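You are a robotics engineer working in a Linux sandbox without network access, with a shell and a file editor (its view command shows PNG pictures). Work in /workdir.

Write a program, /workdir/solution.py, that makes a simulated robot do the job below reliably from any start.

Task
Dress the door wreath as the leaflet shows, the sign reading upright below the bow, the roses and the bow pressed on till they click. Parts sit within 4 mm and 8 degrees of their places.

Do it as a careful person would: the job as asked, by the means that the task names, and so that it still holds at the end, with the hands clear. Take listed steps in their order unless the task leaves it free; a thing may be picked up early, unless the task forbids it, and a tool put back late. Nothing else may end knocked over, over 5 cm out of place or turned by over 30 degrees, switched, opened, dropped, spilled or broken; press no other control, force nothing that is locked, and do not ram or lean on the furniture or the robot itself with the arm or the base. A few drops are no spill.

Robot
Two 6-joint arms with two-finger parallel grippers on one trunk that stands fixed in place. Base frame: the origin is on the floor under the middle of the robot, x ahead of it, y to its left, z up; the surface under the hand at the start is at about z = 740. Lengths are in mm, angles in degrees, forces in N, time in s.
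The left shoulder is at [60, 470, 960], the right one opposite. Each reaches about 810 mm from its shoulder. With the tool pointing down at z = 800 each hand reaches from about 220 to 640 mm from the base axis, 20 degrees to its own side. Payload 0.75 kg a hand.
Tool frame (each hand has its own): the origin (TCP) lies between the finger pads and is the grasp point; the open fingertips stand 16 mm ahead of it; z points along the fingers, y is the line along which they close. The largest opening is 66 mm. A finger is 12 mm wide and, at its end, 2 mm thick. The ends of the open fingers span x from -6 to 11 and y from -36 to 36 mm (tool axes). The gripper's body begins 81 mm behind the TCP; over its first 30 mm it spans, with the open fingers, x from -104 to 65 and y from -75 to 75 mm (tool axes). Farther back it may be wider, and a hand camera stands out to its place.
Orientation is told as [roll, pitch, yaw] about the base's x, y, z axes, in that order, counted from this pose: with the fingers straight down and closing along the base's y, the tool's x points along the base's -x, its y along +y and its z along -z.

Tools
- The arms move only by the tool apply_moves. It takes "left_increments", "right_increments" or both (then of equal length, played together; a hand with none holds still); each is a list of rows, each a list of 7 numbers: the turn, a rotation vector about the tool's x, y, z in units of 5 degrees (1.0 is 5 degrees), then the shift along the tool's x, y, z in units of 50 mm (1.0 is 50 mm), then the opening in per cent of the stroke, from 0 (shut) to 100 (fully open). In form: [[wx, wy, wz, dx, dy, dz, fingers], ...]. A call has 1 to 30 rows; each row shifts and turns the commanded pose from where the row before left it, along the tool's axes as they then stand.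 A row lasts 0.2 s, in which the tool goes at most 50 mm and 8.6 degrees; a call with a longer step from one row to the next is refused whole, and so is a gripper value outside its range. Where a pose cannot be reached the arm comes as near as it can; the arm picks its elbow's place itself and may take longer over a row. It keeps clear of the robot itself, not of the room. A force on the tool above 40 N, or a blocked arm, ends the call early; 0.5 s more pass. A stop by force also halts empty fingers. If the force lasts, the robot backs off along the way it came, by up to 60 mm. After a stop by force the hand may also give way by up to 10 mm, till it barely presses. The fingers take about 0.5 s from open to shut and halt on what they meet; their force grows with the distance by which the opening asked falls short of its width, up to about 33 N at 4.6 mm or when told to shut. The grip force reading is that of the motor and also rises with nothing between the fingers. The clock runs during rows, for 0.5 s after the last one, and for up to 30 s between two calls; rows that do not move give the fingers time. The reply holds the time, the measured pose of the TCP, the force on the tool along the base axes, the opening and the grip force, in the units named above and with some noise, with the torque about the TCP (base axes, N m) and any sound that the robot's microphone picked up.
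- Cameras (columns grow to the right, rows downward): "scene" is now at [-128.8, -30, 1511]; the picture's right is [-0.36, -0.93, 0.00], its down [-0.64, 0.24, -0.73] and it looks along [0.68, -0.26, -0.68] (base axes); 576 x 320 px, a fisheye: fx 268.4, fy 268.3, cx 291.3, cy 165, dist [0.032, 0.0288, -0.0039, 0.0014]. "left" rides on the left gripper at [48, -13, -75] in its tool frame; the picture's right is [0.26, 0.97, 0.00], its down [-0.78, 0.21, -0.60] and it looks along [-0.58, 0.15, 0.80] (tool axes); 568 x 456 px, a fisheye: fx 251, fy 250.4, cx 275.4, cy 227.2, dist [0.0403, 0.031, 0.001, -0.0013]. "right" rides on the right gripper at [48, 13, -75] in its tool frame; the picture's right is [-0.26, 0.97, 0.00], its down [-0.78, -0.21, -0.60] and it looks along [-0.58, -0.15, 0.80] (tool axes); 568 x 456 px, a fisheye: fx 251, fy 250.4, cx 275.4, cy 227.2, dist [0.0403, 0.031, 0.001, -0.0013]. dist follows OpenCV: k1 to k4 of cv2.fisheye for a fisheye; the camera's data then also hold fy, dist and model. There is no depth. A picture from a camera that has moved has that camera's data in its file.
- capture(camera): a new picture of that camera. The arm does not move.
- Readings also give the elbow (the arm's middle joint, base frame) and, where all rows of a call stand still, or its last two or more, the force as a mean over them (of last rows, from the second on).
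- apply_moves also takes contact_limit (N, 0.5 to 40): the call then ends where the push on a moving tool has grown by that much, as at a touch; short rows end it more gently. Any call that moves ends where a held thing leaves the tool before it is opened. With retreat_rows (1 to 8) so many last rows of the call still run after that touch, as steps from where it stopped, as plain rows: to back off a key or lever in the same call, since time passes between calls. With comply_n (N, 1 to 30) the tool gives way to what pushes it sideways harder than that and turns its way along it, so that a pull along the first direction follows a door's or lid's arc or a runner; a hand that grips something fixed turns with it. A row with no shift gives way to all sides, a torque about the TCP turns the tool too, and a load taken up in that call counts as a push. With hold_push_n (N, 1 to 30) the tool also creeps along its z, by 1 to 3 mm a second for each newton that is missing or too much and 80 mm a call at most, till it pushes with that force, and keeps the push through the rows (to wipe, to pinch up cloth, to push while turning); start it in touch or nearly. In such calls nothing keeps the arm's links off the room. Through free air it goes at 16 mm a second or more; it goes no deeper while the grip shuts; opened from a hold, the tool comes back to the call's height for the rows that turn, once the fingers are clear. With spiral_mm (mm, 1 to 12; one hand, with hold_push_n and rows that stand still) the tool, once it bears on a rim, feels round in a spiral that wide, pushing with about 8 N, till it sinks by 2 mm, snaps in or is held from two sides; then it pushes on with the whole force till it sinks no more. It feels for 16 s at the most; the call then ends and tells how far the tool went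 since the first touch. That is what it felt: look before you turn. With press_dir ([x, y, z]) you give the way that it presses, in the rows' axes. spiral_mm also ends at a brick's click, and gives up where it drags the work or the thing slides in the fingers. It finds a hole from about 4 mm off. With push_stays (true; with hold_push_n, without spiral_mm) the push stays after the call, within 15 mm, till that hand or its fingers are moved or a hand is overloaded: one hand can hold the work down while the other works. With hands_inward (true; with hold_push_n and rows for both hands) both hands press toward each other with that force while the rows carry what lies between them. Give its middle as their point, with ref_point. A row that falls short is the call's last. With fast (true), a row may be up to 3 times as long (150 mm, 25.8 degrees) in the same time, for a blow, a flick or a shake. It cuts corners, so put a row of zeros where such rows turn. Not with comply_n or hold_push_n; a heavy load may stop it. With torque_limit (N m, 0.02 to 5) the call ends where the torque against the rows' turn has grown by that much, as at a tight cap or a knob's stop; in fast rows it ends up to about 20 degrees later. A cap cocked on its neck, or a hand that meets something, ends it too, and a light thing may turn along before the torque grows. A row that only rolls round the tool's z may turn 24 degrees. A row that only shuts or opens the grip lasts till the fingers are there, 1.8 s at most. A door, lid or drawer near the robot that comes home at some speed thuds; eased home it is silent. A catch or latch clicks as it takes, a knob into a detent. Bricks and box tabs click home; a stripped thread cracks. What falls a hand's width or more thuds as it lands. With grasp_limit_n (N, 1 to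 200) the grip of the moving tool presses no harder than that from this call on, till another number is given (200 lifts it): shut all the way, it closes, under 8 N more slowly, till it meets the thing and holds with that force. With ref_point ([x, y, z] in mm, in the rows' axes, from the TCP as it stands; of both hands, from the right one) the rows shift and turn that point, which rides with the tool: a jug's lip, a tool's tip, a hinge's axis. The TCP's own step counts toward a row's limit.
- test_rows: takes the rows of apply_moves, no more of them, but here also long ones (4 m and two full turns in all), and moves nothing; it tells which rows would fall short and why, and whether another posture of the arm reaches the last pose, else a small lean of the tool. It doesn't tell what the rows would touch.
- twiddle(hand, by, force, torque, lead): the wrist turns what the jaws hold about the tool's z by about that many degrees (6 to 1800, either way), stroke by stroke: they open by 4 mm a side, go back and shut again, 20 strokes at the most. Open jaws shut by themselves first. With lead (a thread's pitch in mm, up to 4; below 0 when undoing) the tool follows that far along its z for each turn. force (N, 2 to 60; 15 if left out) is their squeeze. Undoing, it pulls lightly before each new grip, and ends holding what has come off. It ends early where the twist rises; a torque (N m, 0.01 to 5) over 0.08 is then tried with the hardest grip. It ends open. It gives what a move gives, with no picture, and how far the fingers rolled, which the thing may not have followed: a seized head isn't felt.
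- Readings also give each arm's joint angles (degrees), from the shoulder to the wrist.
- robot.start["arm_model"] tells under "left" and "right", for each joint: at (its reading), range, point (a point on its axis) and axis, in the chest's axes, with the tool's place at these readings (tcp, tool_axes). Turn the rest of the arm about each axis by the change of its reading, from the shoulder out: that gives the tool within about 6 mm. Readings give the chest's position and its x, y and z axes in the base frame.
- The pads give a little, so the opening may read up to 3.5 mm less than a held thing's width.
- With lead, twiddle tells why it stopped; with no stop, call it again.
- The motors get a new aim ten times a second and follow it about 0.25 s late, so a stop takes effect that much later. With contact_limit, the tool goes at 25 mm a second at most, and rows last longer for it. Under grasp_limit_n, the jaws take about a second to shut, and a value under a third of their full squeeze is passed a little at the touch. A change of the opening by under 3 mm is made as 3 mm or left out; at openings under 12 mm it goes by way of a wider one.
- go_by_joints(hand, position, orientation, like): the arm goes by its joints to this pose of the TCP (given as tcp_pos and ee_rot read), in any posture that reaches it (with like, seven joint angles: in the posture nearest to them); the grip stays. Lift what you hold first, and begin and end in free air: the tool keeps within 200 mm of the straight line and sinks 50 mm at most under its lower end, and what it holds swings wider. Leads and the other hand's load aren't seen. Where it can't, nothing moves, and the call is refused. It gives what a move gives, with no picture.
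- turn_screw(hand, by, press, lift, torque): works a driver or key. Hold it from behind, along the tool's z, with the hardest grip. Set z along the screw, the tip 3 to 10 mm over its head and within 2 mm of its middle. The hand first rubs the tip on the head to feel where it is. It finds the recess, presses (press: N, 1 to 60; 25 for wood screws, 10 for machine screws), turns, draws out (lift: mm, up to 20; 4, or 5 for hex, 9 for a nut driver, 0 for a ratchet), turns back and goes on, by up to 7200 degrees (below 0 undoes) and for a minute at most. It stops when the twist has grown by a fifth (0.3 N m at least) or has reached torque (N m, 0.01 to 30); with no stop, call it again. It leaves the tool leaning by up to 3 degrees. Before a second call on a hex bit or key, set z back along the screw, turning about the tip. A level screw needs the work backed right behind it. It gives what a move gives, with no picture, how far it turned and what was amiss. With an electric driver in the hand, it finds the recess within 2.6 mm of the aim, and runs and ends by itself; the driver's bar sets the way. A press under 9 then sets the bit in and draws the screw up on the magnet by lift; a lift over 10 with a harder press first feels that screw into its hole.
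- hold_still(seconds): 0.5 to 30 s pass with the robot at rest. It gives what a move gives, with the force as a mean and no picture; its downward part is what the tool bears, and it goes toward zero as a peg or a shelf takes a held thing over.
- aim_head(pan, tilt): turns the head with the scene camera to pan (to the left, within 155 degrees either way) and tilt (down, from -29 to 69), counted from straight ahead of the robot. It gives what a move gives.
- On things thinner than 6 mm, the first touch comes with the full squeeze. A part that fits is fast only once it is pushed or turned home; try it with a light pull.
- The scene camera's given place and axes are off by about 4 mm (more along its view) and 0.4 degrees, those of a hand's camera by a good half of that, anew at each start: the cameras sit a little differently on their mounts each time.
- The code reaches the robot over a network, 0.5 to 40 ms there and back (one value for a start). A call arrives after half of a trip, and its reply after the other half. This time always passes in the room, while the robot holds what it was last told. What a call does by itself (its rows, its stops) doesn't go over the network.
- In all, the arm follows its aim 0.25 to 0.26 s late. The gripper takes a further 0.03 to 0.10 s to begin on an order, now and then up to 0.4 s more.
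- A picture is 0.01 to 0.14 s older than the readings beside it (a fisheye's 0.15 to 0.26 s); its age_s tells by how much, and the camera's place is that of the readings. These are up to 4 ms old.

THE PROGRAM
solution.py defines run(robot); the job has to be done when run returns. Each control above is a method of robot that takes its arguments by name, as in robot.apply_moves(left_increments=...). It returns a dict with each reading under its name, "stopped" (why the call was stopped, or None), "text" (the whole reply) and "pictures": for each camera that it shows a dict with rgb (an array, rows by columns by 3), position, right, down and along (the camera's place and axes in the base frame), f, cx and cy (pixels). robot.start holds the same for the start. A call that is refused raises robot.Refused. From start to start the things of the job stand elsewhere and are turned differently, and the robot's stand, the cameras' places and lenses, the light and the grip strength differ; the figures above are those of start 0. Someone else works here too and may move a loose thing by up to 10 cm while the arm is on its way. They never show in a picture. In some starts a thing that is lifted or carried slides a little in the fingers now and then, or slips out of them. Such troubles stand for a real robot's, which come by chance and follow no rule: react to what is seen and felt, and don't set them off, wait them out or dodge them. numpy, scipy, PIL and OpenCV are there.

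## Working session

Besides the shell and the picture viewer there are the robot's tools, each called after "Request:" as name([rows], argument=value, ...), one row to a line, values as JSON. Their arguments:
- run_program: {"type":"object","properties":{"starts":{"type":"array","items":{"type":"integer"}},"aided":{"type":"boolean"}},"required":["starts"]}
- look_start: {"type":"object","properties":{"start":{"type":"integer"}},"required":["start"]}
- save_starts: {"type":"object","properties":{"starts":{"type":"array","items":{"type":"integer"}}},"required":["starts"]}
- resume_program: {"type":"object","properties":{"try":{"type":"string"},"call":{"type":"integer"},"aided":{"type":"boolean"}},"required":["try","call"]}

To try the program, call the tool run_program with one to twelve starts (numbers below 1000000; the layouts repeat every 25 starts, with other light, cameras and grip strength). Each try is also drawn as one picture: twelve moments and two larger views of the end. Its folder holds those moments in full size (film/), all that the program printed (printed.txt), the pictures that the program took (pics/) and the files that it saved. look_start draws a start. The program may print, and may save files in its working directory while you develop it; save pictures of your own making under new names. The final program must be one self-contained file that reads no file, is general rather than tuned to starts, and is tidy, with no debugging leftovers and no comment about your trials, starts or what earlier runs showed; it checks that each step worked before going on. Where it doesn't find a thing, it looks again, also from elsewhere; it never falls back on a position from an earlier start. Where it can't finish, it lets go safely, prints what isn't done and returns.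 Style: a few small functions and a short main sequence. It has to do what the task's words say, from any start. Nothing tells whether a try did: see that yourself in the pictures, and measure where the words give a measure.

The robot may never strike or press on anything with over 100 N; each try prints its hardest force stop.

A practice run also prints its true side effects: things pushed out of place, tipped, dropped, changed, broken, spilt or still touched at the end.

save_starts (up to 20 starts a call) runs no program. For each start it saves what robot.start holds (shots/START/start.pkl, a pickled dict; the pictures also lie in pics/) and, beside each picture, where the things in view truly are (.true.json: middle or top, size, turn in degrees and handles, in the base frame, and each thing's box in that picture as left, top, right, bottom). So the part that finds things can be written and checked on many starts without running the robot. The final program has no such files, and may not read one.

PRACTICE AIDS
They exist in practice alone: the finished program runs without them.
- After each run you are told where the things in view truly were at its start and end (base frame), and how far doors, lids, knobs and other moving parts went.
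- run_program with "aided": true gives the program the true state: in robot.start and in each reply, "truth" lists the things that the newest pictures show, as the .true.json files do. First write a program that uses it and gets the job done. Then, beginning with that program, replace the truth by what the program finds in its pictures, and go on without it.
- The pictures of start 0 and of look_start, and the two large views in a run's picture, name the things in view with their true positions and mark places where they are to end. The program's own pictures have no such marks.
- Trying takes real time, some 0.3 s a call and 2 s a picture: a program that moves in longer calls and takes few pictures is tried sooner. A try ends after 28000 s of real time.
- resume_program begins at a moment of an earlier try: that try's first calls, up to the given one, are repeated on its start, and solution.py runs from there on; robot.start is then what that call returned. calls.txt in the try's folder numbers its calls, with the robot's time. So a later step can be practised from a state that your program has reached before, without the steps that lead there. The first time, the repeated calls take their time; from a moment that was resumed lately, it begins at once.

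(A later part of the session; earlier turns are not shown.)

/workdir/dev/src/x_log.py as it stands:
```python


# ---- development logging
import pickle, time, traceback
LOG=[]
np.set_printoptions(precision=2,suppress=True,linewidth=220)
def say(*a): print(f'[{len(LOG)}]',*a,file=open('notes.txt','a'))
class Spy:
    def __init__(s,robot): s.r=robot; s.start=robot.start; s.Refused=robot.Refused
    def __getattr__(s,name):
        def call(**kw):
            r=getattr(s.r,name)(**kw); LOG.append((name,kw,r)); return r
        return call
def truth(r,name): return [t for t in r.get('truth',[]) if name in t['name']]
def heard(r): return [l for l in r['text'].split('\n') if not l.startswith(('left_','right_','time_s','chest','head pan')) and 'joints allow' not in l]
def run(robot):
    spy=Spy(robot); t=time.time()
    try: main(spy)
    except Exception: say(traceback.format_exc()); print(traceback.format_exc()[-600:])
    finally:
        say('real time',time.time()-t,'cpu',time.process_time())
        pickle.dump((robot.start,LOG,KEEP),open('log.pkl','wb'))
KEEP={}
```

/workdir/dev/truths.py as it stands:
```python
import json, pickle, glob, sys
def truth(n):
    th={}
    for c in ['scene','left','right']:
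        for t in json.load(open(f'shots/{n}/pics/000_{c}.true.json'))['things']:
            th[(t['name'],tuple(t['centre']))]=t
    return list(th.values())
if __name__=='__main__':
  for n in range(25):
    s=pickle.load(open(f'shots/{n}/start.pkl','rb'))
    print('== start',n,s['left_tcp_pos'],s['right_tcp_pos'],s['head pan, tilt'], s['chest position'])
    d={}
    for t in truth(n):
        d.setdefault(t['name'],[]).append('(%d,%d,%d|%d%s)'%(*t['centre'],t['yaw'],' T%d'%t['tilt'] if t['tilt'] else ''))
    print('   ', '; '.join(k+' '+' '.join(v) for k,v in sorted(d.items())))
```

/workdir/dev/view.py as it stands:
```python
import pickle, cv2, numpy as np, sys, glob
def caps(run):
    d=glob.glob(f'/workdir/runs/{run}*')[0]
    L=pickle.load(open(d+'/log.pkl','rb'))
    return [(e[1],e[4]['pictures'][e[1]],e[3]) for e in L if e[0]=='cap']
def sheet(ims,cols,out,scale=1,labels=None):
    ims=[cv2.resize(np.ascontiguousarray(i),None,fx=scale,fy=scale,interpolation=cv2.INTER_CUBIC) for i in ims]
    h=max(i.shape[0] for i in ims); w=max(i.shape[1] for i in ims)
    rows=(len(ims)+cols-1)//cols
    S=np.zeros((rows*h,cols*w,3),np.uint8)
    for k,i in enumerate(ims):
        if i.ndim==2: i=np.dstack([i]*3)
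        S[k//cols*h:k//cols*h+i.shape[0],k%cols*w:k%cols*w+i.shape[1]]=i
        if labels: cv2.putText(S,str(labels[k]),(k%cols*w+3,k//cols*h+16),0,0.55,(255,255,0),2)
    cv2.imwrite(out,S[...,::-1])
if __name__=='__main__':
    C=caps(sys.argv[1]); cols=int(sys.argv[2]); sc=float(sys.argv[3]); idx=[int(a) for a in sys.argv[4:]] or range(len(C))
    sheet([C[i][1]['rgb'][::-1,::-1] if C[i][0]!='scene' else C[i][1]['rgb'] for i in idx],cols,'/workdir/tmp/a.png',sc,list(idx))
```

```bash
cd /workdir; ls -la . dev dev/src tmp | head -120; cat dev/mk.sh; wc -l dev/src/*.py dev/*.py
```

```text
.:
total 64
drwxr-xr-x  9 agent agent  4096 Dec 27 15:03 .
drwxr-xr-x 22 root  root   4096 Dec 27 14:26 ..
drwxr-xr-x  2 agent agent  4096 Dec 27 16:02 __pycache__
drwxr-xr-x  3 agent agent  4096 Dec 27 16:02 dev
drwxr-xr-x  2 agent agent  4096 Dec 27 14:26 pics
drwxr-xr-x 28 agent agent  4096 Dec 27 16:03 runs
drwxr-xr-x 27 agent agent  4096 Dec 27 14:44 shots
-rw-r--r--  1 agent agent 26843 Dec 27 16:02 solution.py
drwxr-xr-x  3 agent agent  4096 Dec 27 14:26 start0
drwxr-xr-x  2 agent agent  4096 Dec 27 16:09 tmp

dev:
total 140
drwxr-xr-x 3 agent agent 4096 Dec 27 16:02 .
drwxr-xr-x 9 agent agent 4096 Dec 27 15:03 ..
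-rw-r--r-- 1 agent agent 2189 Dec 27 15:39 aid.py
-rw-r--r-- 1 agent agent 2445 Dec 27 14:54 cal1.py
-rw-r--r-- 1 agent agent 2106 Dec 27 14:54 cal2.py
-rw-r--r-- 1 agent agent  896 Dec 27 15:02 cal3.py
-rw-r--r-- 1 agent agent 2049 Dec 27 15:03 e1.py
-rw-r--r-- 1 agent agent 1705 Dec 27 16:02 e10.py
-rw-r--r-- 1 agent agent 1849 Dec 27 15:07 e2.py
-rw-r--r-- 1 agent agent 1591 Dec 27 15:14 e3.py
-rw-r--r-- 1 agent agent  819 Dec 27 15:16 e4.py
-rw-r--r-- 1 agent agent 1082 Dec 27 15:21 e5.py
-rw-r--r-- 1 agent agent  708 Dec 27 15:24 e6.py
-rw-r--r-- 1 agent agent  474 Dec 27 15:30 e7.py
-rw-r--r-- 1 agent agent 1816 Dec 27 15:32 e8.py
-rw-r--r-- 1 agent agent 2688 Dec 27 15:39 e9.py
-rw-r--r-- 1 agent agent 2082 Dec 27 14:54 edge.py
-rw-r--r-- 1 agent agent  569 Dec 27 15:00 fing.py
-rw-r--r-- 1 agent agent  897 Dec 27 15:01 fing2.py
-rw-r--r-- 1 agent agent  873 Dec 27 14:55 fr1.py
-rw-r--r-- 1 agent agent  603 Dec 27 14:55 fr2.py
-rw-r--r-- 1 agent agent  574 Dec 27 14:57 fr3.py
-rw-r--r-- 1 agent agent 1042 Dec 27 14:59 fr4.py
-rw-r--r-- 1 agent agent 1558 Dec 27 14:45 geo.py
-rw-r--r-- 1 agent agent 3392 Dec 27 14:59 head0.py
-rw-r--r-- 1 agent agent  702 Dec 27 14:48 leaf.py
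-rw-r--r-- 1 agent agent 2950 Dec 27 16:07 lib.py
-rwxr-xr-x 1 agent agent  119 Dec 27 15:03 mk.sh
-rw-r--r-- 1 agent agent  529 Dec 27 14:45 mont.py
-rw-r--r-- 1 agent agent  935 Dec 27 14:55 plot.py
drwxr-xr-x 2 agent agent 4096 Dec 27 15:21 src
-rw-r--r-- 1 agent agent  454 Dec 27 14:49 t1.py
-rw-r--r-- 1 agent agent  960 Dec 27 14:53 t2.py
-rw-r--r-- 1 agent agent  686 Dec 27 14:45 truths.py
-rw-r--r-- 1 agent agent 1072 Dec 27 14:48 view.py

dev/src:
total 40
drwxr-xr-x 2 agent agent  4096 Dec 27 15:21 .
drwxr-xr-x 3 agent agent  4096 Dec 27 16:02 ..
-rw-r--r-- 1 agent agent 13740 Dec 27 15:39 a_base.py
-rw-r--r-- 1 agent agent  8237 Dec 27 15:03 b_ring.py
-rw-r--r-- 1 agent agent   972 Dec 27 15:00 x_log.py

tmp:
total 3364
drwxr-xr-x 2 agent agent    4096 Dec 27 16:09 .
drwxr-xr-x 9 agent agent    4096 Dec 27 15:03 ..
-rw-r--r-- 1 agent agent  165765 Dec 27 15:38 R.pkl
-rw-r--r-- 1 agent agent 1412404 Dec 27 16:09 a.png
-rw-r--r-- 1 agent agent 1718619 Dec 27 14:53 b.png
-rw-r--r-- 1 agent agent  112576 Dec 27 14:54 cal1.pkl
-rw-r--r-- 1 agent agent    3953 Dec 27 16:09 models.py
-rw-r--r-- 1 agent agent     479 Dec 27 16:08 t.py
-rw-r--r-- 1 agent agent     678 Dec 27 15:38 t2.py
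-rw-r--r-- 1 agent agent     456 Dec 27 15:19 v1.py
-rw-r--r-- 1 agent agent     739 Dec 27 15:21 v2.py
#!/bin/bash
cd /workdir; cat dev/src/[a-w]_*.py dev/src/x_log.py "$@" > solution.py; python3 -m py_compile solution.py
  300 dev/src/a_base.py
  160 dev/src/b_ring.py
   23 dev/src/x_log.py
   42 dev/aid.py
   40 dev/cal1.py
   38 dev/cal2.py
   15 dev/cal3.py
   31 dev/e1.py
   25 dev/e10.py
   27 dev/e2.py
   19 dev/e3.py
   11 dev/e4.py
   16 dev/e5.py
   13 dev/e6.py
   10 dev/e7.py
   28 dev/e8.py
   37 dev/e9.py
   38 dev/edge.py
   11 dev/fing.py
   16 dev/fing2.py
   20 dev/fr1.py
    9 dev/fr2.py
    9 dev/fr3.py
   13 dev/fr4.py
   30 dev/geo.py
   61 dev/head0.py
   15 dev/leaf.py
   47 dev/lib.py
   11 dev/mont.py
   12 dev/plot.py
    7 dev/t1.py
   19 dev/t2.py
   15 dev/truths.py
   18 dev/view.py
 1186 total
```

```bash
cd /workdir; cat dev/src/a_base.py
```

```text
import cv2
import numpy as np
from scipy.ndimage import map_coordinates
from scipy.optimize import least_squares
from scipy.spatial.transform import Rotation

TABLE, BOARD, DISC, SAFE = 740.0, 749.0, 775.0, 895.0
UP = np.array([0.0, 0.0, 1.0])


# ---------------------------------------------------------------- geometry

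def turn(axis, degrees):
    """4x4 pose that turns about the x, y or z axis."""
    c, s = np.cos(np.radians(degrees)), np.sin(np.radians(degrees))
    i, j = {"x": (1, 2), "y": (2, 0), "z": (0, 1)}[axis]
    pose = np.eye(4)
    pose[i, i], pose[i, j], pose[j, i], pose[j, j] = c, -s, s, c
    return pose


def shift(vector, rotvec=None):
    """4x4 pose from a position and an optional rotation vector in degrees."""
    pose = np.eye(4)
    pose[:3, 3] = vector
    if rotvec is not None:
        pose[:3, :3] = cv2.Rodrigues(np.radians(np.asarray(rotvec, float)))[0]
    return pose


def apply(pose, points):
    return np.asarray(points, float) @ pose[:3, :3].T + pose[:3, 3]


def inverse(pose):
    return np.linalg.inv(pose)


def rotvec(pose):
    return Rotation.from_matrix(pose[:3, :3]).as_rotvec(degrees=True)


def norm(vector):
    return np.linalg.norm(vector, axis=-1)


def wrap(degrees, period=360):
    return (degrees + period / 2) % period - period / 2


def bearing(vector):
    return np.degrees(np.arctan2(vector[1], vector[0]))


def heading(degrees):
    return np.array([np.cos(np.radians(degrees)), np.sin(np.radians(degrees)), 0.0])


def leaning(position, azimuth, tilt):
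    """Tool pose with the fingers leaning from straight down toward an azimuth."""
    return shift(position) @ turn("z", azimuth) @ turn("y", 180 - tilt)


def lathe(profile, sides=36):
    """Points of a solid of revolution given as (radius, height) pairs."""
    angle = np.arange(sides) * 2 * np.pi / sides
    return np.concatenate([np.c_[r * np.cos(angle), r * np.sin(angle), np.full(sides, z)] for r, z in profile])


# -------------------------------------------------------------------- arms

UPPER_ARM, KINK = np.hypot(60, 300), np.degrees(np.arctan2(60, 300))
LOW = np.array([-170, -100, 24, -170, 12, -172])
HIGH = np.array([170, 68, 170, 170, 122, 172])
SLACK = np.array([0.09, 0.82, 0.3, 0.05, 0.05, 0.05])
DROOP = np.array([0.0, -0.7, 0.1, 0.0, -0.2, 0.0])


class Trouble(Exception):
    """A step that did not work out."""


class Arm:
    """One arm: kinematics with calibrated errors, and moves that make up for joint friction."""

    def __init__(self, robot, name):
        self.robot, self.name = robot, name
        self.side = 1 if name == "right" else -1
        self.shoulder = np.array([60.0, -470.0 * self.side, 960.0])
        self.errors, self.base = np.zeros(15), np.eye(4)
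        self.way, self.opening = np.zeros(6), 100.0
        self.read(robot.start)
        self.sent = self.forward(self.joints)
        self.mount = inverse(self.sent) @ camera_pose(robot.start["pictures"][name])

    def forward(self, q):
        pose = shift(self.shoulder) @ turn("z", self.side * q[0]) @ turn("y", q[1]) @ shift([60, 0, 300])
        pose = pose @ turn("y", q[2]) @ shift([0, 0, 300]) @ turn("z", self.side * q[3])
        return pose @ turn("y", q[4]) @ turn("z", self.side * q[5]) @ shift([0, 0, 200])

    def backward(self, pose):
        """Joint angles of a pose; the elbow comes out straight where it is too far away."""
        wrist = pose[:3, 3] - 200 * pose[:3, 2] - self.shoulder
        span, azimuth = min(norm(wrist), UPPER_ARM + 300), bearing(wrist)
        bend = np.degrees(np.arccos(np.clip((span ** 2 - UPPER_ARM ** 2 - 300 ** 2) / (600 * UPPER_ARM), -1, 1)))
        lift = np.degrees(np.arccos(np.clip((span ** 2 + UPPER_ARM ** 2 - 300 ** 2) / (2 * span * UPPER_ARM), -1, 1)))
        lean = np.degrees(np.arctan2(norm(wrist[:2]), wrist[2])) - lift - KINK
        m = (turn("z", azimuth) @ turn("y", lean + bend + KINK)).T @ pose
        roll, pitch, spin = bearing(m[:2, 2]), np.degrees(np.arccos(np.clip(m[2, 2], -1, 1))), bearing([-m[2, 0], m[2, 1]])
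        return np.array([self.side * azimuth, lean, bend + KINK, self.side * roll, pitch, self.side * spin])

    def offsets(self, q, errors):
        """True minus read joint angles: encoder offsets and sag under gravity."""
        upper, fore, hand = np.sin(np.radians([q[1] + KINK, q[1] + q[2], q[1] + q[2] + q[4]]))
        return errors[:6] + np.array([0, errors[12] * (upper + 0.6 * fore - 1.3), errors[13] * (fore - 1), 0, errors[14] * hand, 0])

    def tool(self, q=None, errors=None):
        """True tool pose at read joint angles."""
        q, errors = self.joints if q is None else q, self.errors if errors is None else errors
        return self.base @ self.forward(q + self.offsets(q, errors))

    def eye(self, errors=None):
        """True pose of the hand camera in the tool frame."""
        errors = self.errors if errors is None else errors
        return shift(errors[6:9]) @ self.mount @ shift([0, 0, 0], errors[9:12])

    def solve(self, pose):
        """Joint readings at which the tool truly has this pose."""
        q = self.backward(inverse(self.base) @ pose)
        return q - self.offsets(q, self.errors)

    def reaches(self, pose):
        q = self.solve(pose)
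        return bool(np.all(q > LOW) and np.all(q < HIGH))

    def read(self, reply):
        roll, pitch, yaw = reply[self.name + "_ee_rot"]
        pose = shift(reply[self.name + "_tcp_pos"]) @ turn("z", yaw) @ turn("y", pitch) @ turn("x", roll) @ turn("y", 180)
        self.joints, self.reply = self.backward(pose), reply
        self.width = reply[self.name + "_gripper_width"]
        self.force = np.array(reply[self.name + "_wrist_force"])

    def send(self, commands, pace=40.0, rest=0, **options):
        """Play commanded joint angles at no more than pace mm a row, then some rows at rest."""
        rows = []
        for command in commands:
            last = self.backward(self.sent)
            poses = [self.forward(q) for q in np.linspace(last, command, 9)]
            steps = [inverse(a) @ b for a, b in zip(poses, poses[1:])]
            length = 8 * max(max(norm(step[:3, 3]) / (pace if rows else 45), norm(rotvec(step)) / 7.5) for step in steps)
            for q in np.linspace(last, command, int(length) + 2)[1:]:
                step, self.sent = inverse(self.sent) @ self.forward(q), self.forward(q)
                rows.append([*(rotvec(step) / 5).tolist(), *(step[:3, 3] / 50).tolist(), self.opening])
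        rows += [[0, 0, 0, 0, 0, 0, self.opening]] * rest
        for first in range(0, len(rows), 30):
            self.read(self.robot.apply_moves(**{self.name + "_increments": rows[first:first + 30]}, **options))
            if self.reply["stopped"] or "out of reach" in self.reply["text"]:
                self.sent, self.way = self.forward(self.joints + DROOP), np.zeros(6)
                raise Trouble(f"the {self.name} arm was stopped: {self.reply['stopped']}")

    def follow(self, path, pace=40.0, rest=0, free=True):
        """Go through joint angles, leading each joint by its friction."""
        path, commands = [self.joints, *path], []
        for here, there in zip(path, path[1:]):
            self.way = np.where(abs(there - here) > 0.04, np.sign(there - here), self.way)
            commands += [q + DROOP + SLACK * self.way for q in ([there] if commands else [here, there])]
        self.send(commands, pace, rest)
        if free:
            self.sent = self.forward(commands[-1] + 0.8 * (self.joints - path[-1]))

    def line(self, pose, pace=15.0, rest=0, free=True):
        """Go to a pose on a straight line."""
        start = self.tool()
        step = inverse(start) @ pose
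        count = int(max(norm(step[:3, 3]) / 15, norm(rotvec(step)) / 5)) + 1
        shares = np.arange(1, count + 1) / count
        self.follow([self.solve(start @ shift(step[:3, 3] * f, rotvec(step) * f)) for f in shares], pace, rest, free)

    def settle(self, pose, point=(0, 0, 0), within=0.8, tries=8):
        """Correct until a point of the tool is where the pose puts it; height counts less."""
        for _ in range(tries):
            miss = apply(self.tool(), point) - apply(pose, point)
            if norm(miss * [1, 1, 0.4]) < within:
                break
            self.follow([self.solve(pose)], 5)

    def raised(self, pose, height=SAFE):
        """The pose at a height that clears the table, drawn in where the arm is too short for it."""
        pose = shift(UP * max(0, height - pose[2, 3])) @ pose
        inward = heading(bearing(self.shoulder - pose[:3, 3]))
        while self.solve(pose)[2] < LOW[2] + 1:
            pose = shift(inward * 3) @ pose
        return pose

    def travel(self, pose):
        """Go to a pose by way of the free air above the table."""
        if self.tool()[2, 3] < SAFE - 10:
            self.line(self.raised(self.tool()), 25)
        above = self.raised(pose)
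        path = [self.raised(self.tool(q), SAFE - 10) for q in np.linspace(self.joints, self.solve(above), 9)[1:]]
        self.follow([self.solve(p) for p in path])
        if pose[2, 3] < SAFE:
            self.line(pose, 25)

    def home(self):
        azimuth = -12 * self.side
        self.travel(leaning(self.shoulder + 380 * heading(azimuth) + 20 * UP, azimuth, 0))

    def fingers(self, width, **options):
        self.opening = float(np.clip(width / 0.66, 0, 100))
        self.send([], rest=1, **options)
        self.send([], rest=2, **options)

    def look(self):
        self.send([], rest=1)
        return View(self.robot.capture(camera=self.name)["pictures"][self.name], self)


# ---------------------------------------------------------------- pictures

def camera_pose(picture):
    pose = shift(picture["position"])
    pose[:3, :3] = Rotation.from_matrix(np.transpose([picture["right"], picture["down"], picture["along"]])).as_matrix()
    return pose


class View:
    """A picture with its lens and the place that it was taken from."""

    def __init__(self, picture, arm=None):
        self.rgb, self.arm, self.given = picture["rgb"], arm, camera_pose(picture)
        self.focus, self.centre = np.array([picture["f"], picture["fy"]]), np.array([picture["cx"], picture["cy"]])
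        self.dist = np.array(picture["dist"])
        if arm:
            self.joints, self.width = arm.backward(self.given @ inverse(arm.mount)), arm.width
        self.smooth = cv2.GaussianBlur(self.rgb.astype(np.float32) / 255, (0, 0), 0.6)

    def pose(self, errors=None):
        return self.arm.tool(self.joints, errors) @ self.arm.eye(errors) if self.arm else self.given

    def lens(self, local):
        """Pixels of points in the camera's frame."""
        radius = np.maximum(norm(local[..., :2]), 1e-9)
        angle = np.arctan2(radius, local[..., 2])
        bent = angle * np.polyval([*self.dist[::-1], 1], angle ** 2)
        return self.centre + self.focus * local[..., :2] * (bent / radius)[..., None]

    def project(self, points):
        return self.lens(apply(inverse(self.pose()), points))

    def rays(self, pixels):
        flat = (np.asarray(pixels, float) - self.centre) / self.focus
        bent, angles = np.maximum(norm(flat), 1e-9), np.linspace(0, 1.7, 400)
        angle = np.interp(bent, angles * np.polyval([*self.dist[::-1], 1], angles ** 2), angles)
        local = np.concatenate([flat * (np.sin(angle) / bent)[..., None], np.cos(angle)[..., None]], -1)
        return local @ self.pose()[:3, :3].T

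    def ground(self, pixels, height):
        """Where the pixels' rays meet a level."""
        rays, eye = self.rays(pixels), self.pose()[:3, 3]
        return eye + rays * ((height - eye[2]) / rays[..., 2:])


def sample(image, pixels):
    return map_coordinates(image, [pixels[..., 1], pixels[..., 0]], order=1, mode="nearest")


def outline(project, solids, spacing=2.0):
    """Points on the outline of a union of convex solids, and their outward normals in the picture."""
    hulls = []
    for solid in solids:
        pixels = project(solid)
        order = cv2.convexHull(pixels.astype(np.float32), returnPoints=False)[:, 0]
        order = np.r_[order, order[0]]
        edges = np.diff(pixels[order], axis=0)
        hulls.append((solid[order], pixels[order], norm(edges) + 1e-9, edges[:, ::-1] * [1, -1] / (norm(edges)[:, None] + 1e-9)))
    points, normals = [], []
    for k, (corners, pixels, lengths, outward) in enumerate(hulls):
        along = np.r_[0, np.cumsum(lengths)]
        stops = np.arange(0, along[-1], spacing)
        edge = np.searchsorted(along, stops, "right") - 1
        share = ((stops - along[edge]) / lengths[edge])[:, None]
        beyond = pixels[edge] * (1 - share) + pixels[edge + 1] * share + 1.5 * outward[edge]
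        free = np.ones(len(stops), bool)
        for _, other, _, sides in hulls[:k] + hulls[k + 1:]:
            free &= (beyond @ sides.T - (other[:-1] * sides).sum(1)).max(1) > 0.5
        points.append((corners[edge] * (1 - share) + corners[edge + 1] * share)[free])
        normals.append(outward[edge][free])
    return np.concatenate(points), np.concatenate(normals)


def edges(image, pixels, normals, reach):
    """The steepest fall of the image along each normal: its pixels and its strength."""
    steps = np.arange(-reach - 1, reach + 1.01, 0.5)
    values = sample(image, pixels[:, None] + normals[:, None] * steps[:, None])
    fall, steps = values[:, :-4] - values[:, 4:], steps[2:-2]
    best = np.clip(np.argmax(fall * np.exp(-0.5 * (steps / reach) ** 2), 1), 1, len(steps) - 2)
    a, b, c = (fall[np.arange(len(best)), best + k] for k in (-1, 0, 1))
    offset = steps[best] + 0.5 * np.clip(0.5 * (a - c) / np.minimum(a - 2 * b + c, -1e-6), -1, 1)
    return pixels + normals * offset[:, None], np.maximum(b, 0)
```

```bash
cd /workdir; cat dev/src/b_ring.py; cat dev/src/x_log.py; cat dev/aid.py
```

```text
FINGER = [[(x, y, z) for x, z, thick in corners for y in (0, thick)] for corners in (
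    [(11, 16, 2.5), (-1, 16, 2.5), (24, -44, 20), (-11, -63, 24), (24, -63, 24)],
    [(24, -44, 20), (34, -54, 23), (34, -64, 23), (30, -81, 26), (-14, -81, 26), (-11, -63, 24)])]


def cover(view, solids, margin=0):
    """Mask of the pixels that convex solids cover."""
    mask = np.zeros(view.rgb.shape[:2], np.uint8)
    for solid in solids:
        hull = cv2.convexHull(np.clip(view.project(solid), -2000, 2000).astype(np.int32))
        cv2.fillConvexPoly(mask, hull, 1)
        if margin:
            cv2.polylines(mask, [hull], True, 1, 2 * margin)
    return mask > 0


def finger_solids(width):
    blend = np.linspace(0, 1, 7)[:, None, None, None]
    solids = [(np.array(part) + [0, width / 2, 0]) * [1, side, 1] for part in FINGER for side in (-1, 1)]
    return [(solid[:, None] * blend + solid[None] * (1 - blend)).reshape(-1, 3) for solid in solids]


def clear_pixels(view, margin=6):
    """Mask of the pixels that lie inside the lens circle and are not hidden by the fingers."""
    rows, columns = np.indices(view.rgb.shape[:2])
    mask = np.hypot(columns - view.centre[0], rows - view.centre[1]) < 1.12 * view.focus[0]
    mask[:3], mask[-3:], mask[:, :3], mask[:, -3:] = False, False, False, False
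    if view.arm:
        tool = view.arm.tool(view.joints)
        mask &= ~cover(view, [apply(tool, solid) for solid in finger_solids(view.width)], margin)
    return mask.astype(np.float32)


def overhead(view, images, centre, half, step):
    """Images of a view laid flat on the level of the centre, and the place of each cell."""
    x, y = np.meshgrid(*(np.arange(-h, h + step / 2, step) for h in np.broadcast_to(half, 2)), indexing="ij")
    places = np.dstack([x, y, 0 * x]) + centre
    pixels = view.project(places).astype(np.float32)
    return [cv2.remap(image, pixels, None, cv2.INTER_LINEAR) for image in images], places


def blur(image, sigma):
    return cv2.GaussianBlur(image.astype(np.float32), (0, 0), sigma)


def greenness(view):
    red, green, blue = cv2.split(view.smooth)
    return (green - np.maximum(red, blue)) / (green + 0.06)


def whiteness(view):
    return view.smooth.min(2) ** 2


def fit(views, solids, feature, place, prior, sigma, reaches=(6, 4, 3, 2), start=None, masks=None):
    """Parameters that lay the solids' outline on the edges in the views, and the share of it that fits.

    place(parameters, view) is the pose of the solids in the camera's frame."""
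    images, masks = [feature(view) for view in views], masks or [clear_pixels(view) for view in views]
    x, sigma = np.array(prior if start is None else start, float), np.array(sigma, float)
    for reach in reaches:
        misses, slopes, weights = [], [], []
        for k, (view, image, mask) in enumerate(zip(views, images, masks)):
            pose = place(x, view)
            points, normals = outline(lambda p: view.lens(apply(pose, p)), solids)
            seen = sample(mask, view.lens(apply(pose, points))) > 0.9
            points, normals = points[seen], normals[seen]
            pixels = view.lens(apply(pose, points))
            targets, strength = edges(image, pixels, normals, reach)
            moves = [((view.lens(apply(place(x + step, view), points)) - pixels) * normals).sum(1) * 100
                     for step in np.diag(sigma) / 100]
            slopes.append(np.c_[np.transpose(moves), 0.3 * np.eye(len(views))[[k] * len(points)]])
            misses.append(((targets - pixels) * normals).sum(1))
            weights.append(np.minimum(strength / (np.percentile(np.r_[strength, 0], 60) + 1e-6), 1))
        miss, slope, weight = np.concatenate(misses), np.concatenate(slopes), np.concatenate(weights)
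        pull, left = np.r_[(prior - x) / sigma, np.zeros(len(views))], miss
        for scale in (1, 0.5, 0.25, 0.25):
            trust = 2 * weight / (1 + (left / (scale * reach)) ** 2)
            step = np.linalg.solve(slope.T @ (slope * trust[:, None]) + np.eye(len(pull)), slope.T @ (trust * miss) + pull)
            left = miss - slope @ step
        x = x + step[:len(x)] * sigma
    return x, np.sum((abs(left) < 1) & (weight > 0.3)) / (len(left) + 10)


# -------------------------------------------------------------------- ring

PEG = [lathe([(9, 0), (9, -1.2)]), lathe([(3.2, 0), (3.2, 9)], 16), lathe([(2.1, 9), (2.1, 15), (1.1, 18)], 12)]
PEGS = np.array([100 * heading(45 * k) for k in range(8)])
ERROR_SIGMA = np.array([1.5, 1, 1, 3, 2, 3, 2, 2, 2, 0.3, 0.3, 0.3, 0.3, 0.3, 0.3])


def ring_pose(x):
    return shift([x[0], x[1], DISC]) @ turn("z", x[2])


def ring_centre(view, near, half):
    """Middle of the best ring of leaves on the table, and how much of it shows."""
    (green,), places = overhead(view, [(greenness(view) > 0.08) * clear_pixels(view)], [*near[:2], 770], half, 3)
    radius = 3 * np.hypot(*np.mgrid[-50:51, -50:51])
    band, hole = (radius > 78) & (radius < 122), radius < 65
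    score = cv2.filter2D(green, -1, band / band.sum() - 0.5 * hole / hole.sum(), borderType=cv2.BORDER_CONSTANT)
    return places.reshape(-1, 3)[score.argmax()], score.max()


def spot_pegs(view, near):
    """Bearings and pixels of the white peg discs, found without trusting the camera's pose."""
    centre = ring_centre(view, near, 190)[0] * [1, 1, 0] + [0, 0, DISC + 1]
    (white, clear), places = overhead(view, [view.smooth.min(2), clear_pixels(view)], centre, 150, 1.5)
    spots = (blur(white, 3) - blur(white, 9)) * (blur(clear, 4) > 0.97) * (abs(norm(places - centre) - 100) < 18)
    peaks = places[(spots == cv2.dilate(spots, np.ones((21, 21)))) & (spots > 0.45 * spots.max())]
    angles = bearing((peaks - centre).T)
    yaw = np.degrees(np.angle(np.exp(8j * np.radians(angles)).sum())) / 8
    regular = abs(wrap(angles - yaw, 45)) < 9
    return angles[regular], view.project(peaks[regular])


def calibrate(views, near):
    """Find the ring and the errors of the arm that took the views; returns the ring's x, y and yaw."""
    arm, spots = views[0].arm, [spot_pegs(view, near) for view in views]
    yaw = np.degrees(np.angle(np.exp(8j * np.radians(np.concatenate([angles for angles, _ in spots]))).sum())) / 8
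    start, sigma = np.r_[near[:2], yaw, np.zeros(15)], np.r_[6, 6, 10, ERROR_SIGMA]

    def place(x, view):
        return inverse(view.pose(x[3:18])) @ ring_pose(x)

    def cost(x):
        misses = [view.lens(apply(place(x, view), PEGS[np.rint((angles - yaw) / 45).astype(int) % 8] + UP)) - pixels
                  for view, (angles, pixels) in zip(views, spots)]
        return np.r_[np.concatenate(misses).ravel() / 2, (x - start) / sigma]

    x = least_squares(cost, least_squares(cost, start, loss="soft_l1").x, loss="cauchy").x
    x, share = fit(views, [solid + peg for peg in PEGS for solid in PEG], whiteness, place, start, sigma, (4, 3, 2, 2), x)
    arm.errors = x[3:]
    return x[:3], share


def viewpoint(arm, target, azimuth, tilt, distance, lowest=850, sight=(-0.33, 0.1, 0.94)):
    """A reachable tool pose from which the hand camera sees a target ahead of the fingers."""
    pose = leaning([0, 0, 0], azimuth, tilt)
    ray = pose[:3, :3] @ (np.array(sight) * [1, -arm.side, 1])
    for far in np.arange(distance, distance + 250, 10):
        pose[:3, 3] = target - ray * far - pose[:3, :3] @ arm.mount[:3, 3]
        if pose[2, 3] >= lowest and arm.reaches(pose):
            return pose
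    return None


def ring_views(arm, centre):
    """Pictures of the ring from postures that differ enough to tell the joints' errors apart."""
    views, toward = [], bearing(centre - arm.shoulder)
    for swing, tilt, spin, aside, distance in [(0, 10, 0, 0, 300), (-45, 20, -10, -40, 220), (-35, 35, 25, 30, 180),
                                               (0, 35, -30, 0, 170), (35, 35, -20, -30, 180), (45, 20, 10, 40, 220),
                                               (25, 5, 20, 0, 200), (-25, 5, -20, 0, 200), (0, 25, 0, 0, 150)]:
        pose = viewpoint(arm, centre + aside * heading(toward + 90), toward + swing, tilt, distance)
        if pose is not None and arm.reaches(pose @ turn("z", spin)):
            arm.travel(pose @ turn("z", spin))
            views.append(arm.look())
    return views


# ---- development logging
import pickle, time, traceback
LOG=[]
np.set_printoptions(precision=2,suppress=True,linewidth=220)
def say(*a): print(f'[{len(LOG)}]',*a,file=open('notes.txt','a'))
class Spy:
    def __init__(s,robot): s.r=robot; s.start=robot.start; s.Refused=robot.Refused
    def __getattr__(s,name):
        def call(**kw):
            r=getattr(s.r,name)(**kw); LOG.append((name,kw,r)); return r
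        return call
def truth(r,name): return [t for t in r.get('truth',[]) if name in t['name']]
def heard(r): return [l for l in r['text'].split('\n') if not l.startswith(('left_','right_','time_s','chest','head pan')) and 'joints allow' not in l]
def run(robot):
    spy=Spy(robot); t=time.time()
    try: main(spy)
    except Exception: say(traceback.format_exc()); print(traceback.format_exc()[-600:])
    finally:
        say('real time',time.time()-t,'cpu',time.process_time())
        pickle.dump((robot.start,LOG,KEEP),open('log.pkl','wb'))
KEEP={}

def setup(robot,names=('left','right')):
    A={n:Arm(robot,n) for n in('left','right')}
    for a in A.values(): a.home()
    robot.aim_head(pan=0,tilt=48)
    for n in names:
        a=A[n]
        while True:
            t=truth(robot.capture(camera='scene'),'vine ring')[0]; c=np.array([*t['centre'][:2],DISC]); ring=ring_pose([c[0],c[1],wrap(t['yaw'],45)])
            V=ring_views(a,c); a.home()
            t2=truth(robot.capture(camera='scene'),'vine ring')[0]
            if t2['centre']==t['centre']: break
        x,sh=calibrate(V,c); a.base=ring@inverse(ring_pose(x)); say(n,x,a.errors,sh)
        KEEP[n]=(a.errors,a.base)
    return A,ring
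def save(A,tag,*more):
    pickle.dump(({n:{k:v for k,v in a.__dict__.items() if k!='robot'} for n,a in A.items()},more),open(f'ck_{tag}.pkl','wb')); say('checkpoint',tag)
def load(robot,path):
    D,more=pickle.load(open(path,'rb')); A={}
    for n,d in D.items(): A[n]=Arm.__new__(Arm); A[n].__dict__.update(d); A[n].robot=robot
    return (A,*more)
def pickt(r,name,near):
    T=truth(r,name)
    return min(T,key=lambda t:norm(np.array(t['centre'])-near)) if T else None
def now(robot,name,near,cam='scene'): return pickt(robot.capture(camera=cam),name,near)
def show(t): return None if t is None else (t['centre'],t['yaw'],t.get('tilt'),t.get('foot_top_z'))
def holding(point,where,az,tilt):
    return leaning(where,az,tilt)@shift(-np.array(point,float))
def state(a,point=(0,0,0)): return apply(a.tool(),point),'F',a.force,'w',a.width,a.reply[a.name+'_grip_force'],heard(a.reply)
def down(a,pose,point=(0,0,0),above=12):
    a.travel(shift(UP*(above+10))@pose); a.line(shift(UP*above)@pose,8); a.settle(shift(UP*above)@pose,point); a.line(pose,6,free=False)
def jac(a,q):
    T=a.forward(q); J=np.zeros((6,6))
    for i in range(6):
        T2=a.forward(q+np.eye(6)[i]*1e-3); J[:3,i]=(T2[:3,3]-T[:3,3])/np.radians(1e-3)/1000; J[3:,i]=rotvec(T2@inverse(T))/1e-3
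    return J
def torque(a): return jac(a,a.joints).T@np.r_[a.force,a.reply[a.name+'_wrist_torque']]

STIFF=np.array([1,4.5,3.8,1e9,1.5,1e9])
def push(a,pose,F):
    q=a.solve(pose); du=jac(a,q).T@np.r_[0,0,-F,0,0,0]/STIFF
    a.send([q+DROOP+SLACK*a.way+du],rest=1)
```

```bash
cd /workdir; cat dev/lib.py; cat tmp/models.py; cat dev/e10.py
```

```text
import sys, glob, pickle, time
sys.path.insert(0,'/workdir/dev')
for f in sorted(glob.glob('/workdir/dev/src/[a-w]_*.py')): exec(compile(open(f).read(),f,'exec'))
from view import sheet
from truths import truth as truth0
np.set_printoptions(precision=2,suppress=True,linewidth=220)
class Rb:
    def __init__(s,start): s.start=start
def shot(n): return pickle.load(open(f'/workdir/shots/{n}/start.pkl','rb'))
def draw(view,solids,im=None,col=(0,255,255),sc=1):
    im=cv2.resize(view.rgb,None,fx=sc,fy=sc,interpolation=cv2.INTER_CUBIC) if im is None else im
    P,N=outline(view.project,solids,2.0)
    for u in view.project(P): cv2.circle(im,(int((u[0]+.5)*sc),int((u[1]+.5)*sc)),0 if sc<3 else 1,col,-1)
    return im
def crop(view,c,half,solids=(),n=300,gamma=1):
    eye=view.pose()[:3,3]; d=np.asarray(c,float)-eye; D=norm(d); d/=D
    r=np.cross(d,[0,0,1.]); r/=norm(r); u=np.cross(r,d); a=np.linspace(-half,half,n)
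    uv=view.project(c+a[None,:,None]*r-a[:,None,None]*u).astype(np.float32)
    im=cv2.remap(view.rgb,uv,None,cv2.INTER_CUBIC)
    if gamma!=1: im=(255*(im/255.)**gamma).astype(np.uint8)
    if len(solids):
        P,N=outline(view.project,solids,2.0); Q=P-eye; Q=Q*(D/(Q@d))[:,None]
        for x,y in zip(Q@r,Q@u): cv2.circle(im,(int(round((x+half)/(2*half)*(n-1))),int(round((half-y)/(2*half)*(n-1)))),1,(0,255,255),-1)
    return im
def mkview(rgb,pose,focus,centre,dist):
    v=View.__new__(View); v.rgb,v.given,v.focus,v.centre,v.dist,v.arm=rgb,pose,focus,centre,dist,None
    v.smooth=cv2.GaussianBlur(rgb.astype(np.float32)/255,(0,0),0.6); return v
def loadviews(path): return {k:[mkview(*v) for v in V] for k,V in pickle.load(open(path,'rb')).items()}
def runlog(tag): return pickle.load(open(glob.glob(f'/workdir/runs/{tag}_*')[0]+'/log.pkl','rb'))
def pics(tag):
    return {i+1:(kw['camera'],r['pictures'][kw['camera']]) for i,(n,kw,r) in enumerate(runlog(tag)[1]) if n=='capture'}
def showpics(tag,ids=None,cols=3,sc=1,box=None,gamma=.7):
    P=pics(tag); ids=[k for k in P if (ids is None or ids(k) if not isinstance(ids,list) else k in ids)]
    ims=[(255*((P[k][1]['rgb'] if P[k][0]=='scene' else P[k][1]['rgb'][::-1,::-1])/255.)**gamma).astype(np.uint8) for k in ids]
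    if box: ims=[i[box[1]:box[3],box[0]:box[2]] for i in ims]
    sheet(ims,cols,'/workdir/tmp/a.png',sc,ids)
class FakeArm:
    def __init__(s,name,tool): s.name,s.t,s.side=name,tool,1 if name=='right' else -1
    def tool(s,q=None,errors=None): return s.t
    def eye(s,errors=None): return s.e
def unpack(p):
    v=mkview(*p[:5])
    if p[5] is not None: v.arm=FakeArm(p[5][0],p[5][1]); v.arm.e=inverse(p[5][1])@p[1]; v.width=p[5][2]; v.joints=None
    return v
def data(n,tag='020'):
    o=pickle.load(open(f'/workdir/runs/{tag}_start{n}/views.pkl','rb'))
    return dict(scene=unpack(o['scene'][0]),truth=o['scene'][1],survey=[unpack(p) for p,_ in o['survey']],close=[(t,[unpack(p) for p,_ in V],[x for _,x in V]) for t,V in o['close']])
exec(open('/workdir/dev/lib.py').read())
from scipy.optimize import minimize
DD={n:data(n) for n in(2,16,22,24,13)}
def red(v): r,g,b=cv2.split(v.smooth); return np.clip(((r-np.maximum(g,b))/(r+.03)-.4)*5,0,1)
def gold(v): r,g,b=cv2.split(v.smooth); return np.clip(((g-b)/(g+.03)-.36)*8,0,1)*(r>g)
def green(v): return np.clip((greenness(v)-.05)*8,0,1)
def rose(p): return [lathe(list(zip(p[:6],p[6:12])),24)]
def ribbon(p,angle,length,height,level,width):
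    t=np.linspace(0,2*np.pi,12,endpoint=False); s=np.sin(t/2)
    return np.concatenate([apply(turn('z',angle),np.c_[length*s,side*(p[0]+(width-p[0])*s),level+height*np.sin(t)]) for side in(-1,1)])
def bow(p):
    half=[ribbon(p,*p[1:6]),ribbon(p,*p[6:11]),p[11:23].reshape(4,3)]
    return half+[h*[1,-1,1] for h in half]+[lathe([(4,17),(6.5,22),(4,28)],8)]
def leaf(p):
    r=np.array([7,14,22,30,38,p[0]]); w=np.r_[p[1:6],0]; z=p[6:12]
    L=np.r_[np.c_[r,w,z],np.c_[r,-w,z]]
    return [apply(turn('z',72*k),L) for k in range(5)]+[lathe([(8,0),(8,10)],16)]
def samples(name,feat,posef):
    S=[]
    for n,D in DD.items():
        for t,V,T in D['close']:
            if t['name']==name and t['tilt']<2:
                S.append([posef(t),[(v,feat(v)) for v in V]])
    return S
def res(solids,pose,VF):
    out=[]
    for v,F in VF:
        P,N=outline(v.project,[apply(pose,s) for s in solids],3); u=v.project(P); out.append((P,N,u,F,v))
    return out
def solve(model,p0,S,sig,it=6):
    p=np.array(p0,float); X=np.zeros((len(S),4)); sig=np.broadcast_to(sig,len(p))
    for k in range(it):
        A=[];b=[]
        sol=model(p); flat=np.concatenate(sol); dflat=[np.concatenate(model(p+e*.01))-flat for e in np.eye(len(p))]
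        for i,(pose0,VF) in enumerate(S):
            pose=pose0@shift(X[i,:3],[0,0,X[i,3]])
            for v,F in VF:
                pr=lambda q:v.project(apply(pose,q)); P,N=outline(pr,sol,3); u=pr(P); tg,st=edges(F,u,N,6 if k<3 else 3); m=((tg-u)*N).sum(1)
                d=norm(P[:,None]-flat[None]); W=1/(d+.3)**3; W/=W.sum(1,keepdims=True)
                J=np.zeros((len(P),len(p)+X.size))
                for j in range(len(p)): J[:,j]=((pr(P+W@dflat[j])-u)*N).sum(1)*100
                for j in range(4): e=np.eye(4)[j]*.01; J[:,len(p)+4*i+j]=((pr(apply(shift(e[:3],[0,0,e[3]]),P))-u)*N).sum(1)*100
                w=np.sqrt(np.minimum(st/.5,1)/(1+(m/2.5)**2)); A.append(J*w[:,None]); b.append(m*w)
        A=np.concatenate(A); b=np.concatenate(b); R=np.r_[3/sig,np.full(X.size,8.)]
        d=np.linalg.lstsq(np.r_[A,np.diag(R)],np.r_[b,R*np.r_[p0-p,-X.ravel()]],rcond=None)[0]; p+=d[:len(p)]; X+=d[len(p):].reshape(X.shape)
    print('p',p.round(1).tolist(),'rms',b.std(),'\nX',X.round(1).tolist()); return p,X
ims=[]
def showfit(model,p,X,S,n=3,half=50):
    for i,(pose0,VF) in list(enumerate(S))[:n]:
        pose=pose0@shift(X[i,:3],[0,0,X[i,3]])
        for v,F in VF[:2]: ims.append(crop(v,apply(pose,[0,0,15]),half,[apply(pose,s) for s in model(p)],n=260))
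foot=lambda t,dx=0,yaw=90: shift([*t['centre'][:2],t['foot_top_z'][0]])@turn('z',t['yaw']+yaw)@shift([dx,0,0])
S=samples('red rose head',red,foot); p,X=solve(rose,[9,17,23,26,24,14,10,14,21,32,38,42],S,[2]*6+[1]*6); showfit(rose,p,X,S,half=36)
S=samples('gold bow',gold,lambda t:foot(t,12)); p,X=solve(bow,[4,68,40,6,19,9,97,35,7,21,10, -5,0,19,-4,7,19,-39,24,6,-45,11,6],S,[1,4,2,1,1,2,4,2,1,1,2]+[1.5]*12); showfit(bow,p,X,S)
for n,D in DD.items():
    for t,V,T in D['close']:
        if 'rosette' in t['name'] and n==2:
            v=V[2]; (g,),P=overhead(v,[green(v)],np.array(t['centre'],float),50,.5); c=(P*g[...,None]).sum((0,1))/g.sum(); d=P-c; z=(g*norm(d)**2*np.exp(5j*np.arctan2(d[...,1],d[...,0]))).sum(); print(t['yaw'],wrap(np.degrees(np.angle(z))/5-t['yaw'],72),bearing(c-t['centre'])-t['yaw'],norm(c-t['centre']))
S=samples('leaf rosette',green,lambda t:foot(t,-4.2,0)); p,X=solve(leaf,[44,2,7,11,11.5,7,3,4,5,5,4,3],S,1.5); showfit(leaf,p,X,S)
sheet(ims,6,'tmp/a.png')
def main(robot):
    A,ring=setup(robot); out={'errors':{n:(a.errors,a.base) for n,a in A.items()},'close':[],'survey':[]}
    pack=lambda v:(v.rgb,v.pose(),v.focus,v.centre,v.dist,None if v.arm is None else (v.arm.name,v.arm.tool(v.joints),v.width))
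    r=robot.capture(camera='scene'); out['scene']=(pack(View(r['pictures']['scene'])),r['truth'])
    T={(t['name'],tuple(t['centre'])):t for t in r['truth']}
    for a in A.values():
        for b,rr in((-20,300),(15,300),(45,330)):
            a.travel(leaning(a.shoulder*[1,1,0]+rr*heading(b*a.side)+UP*960,b*a.side,0)); v=a.look(); out['survey'].append((pack(v),LOG[-1][2]['truth']))
        a.home()
    for a in A.values():
        for t in T.values():
            if not any(k in t['name'] for k in('rose','sign','loop','bow')): continue
            p=np.array(t['centre'],float)
            if (p[1]>0)!=(a.name=='left'): continue
            if t['name'] in('leaf rosette','red rose head') and not t['tilt']>3 and sum(c[0]['name']==t['name'] for c in out['close'])>=2: continue
            toward=bearing(p-a.shoulder); V=[]
            for swing,tilt in((-35,22),(35,22),(0,28)):
                for f in(1,.6,.3):
                    pose=viewpoint(a,p,toward+swing*f,tilt+10*(1-f),190 if 'sign' in t['name'] else 135,lowest=825)
                    if pose is not None: break
                if pose is None: continue
                a.travel(pose); v=a.look(); V.append((pack(v),pickt(LOG[-1][2],t['name'],p)))
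            out['close'].append((t,V))
        a.home()
    pickle.dump(out,open('views.pkl','wb')); LOG[:]=[(n,kw,{k:v for k,v in r.items() if k!='pictures' or len(LOG)<0}) if i>90 else (n,kw,r) for i,(n,kw,r) in enumerate(LOG)]
```

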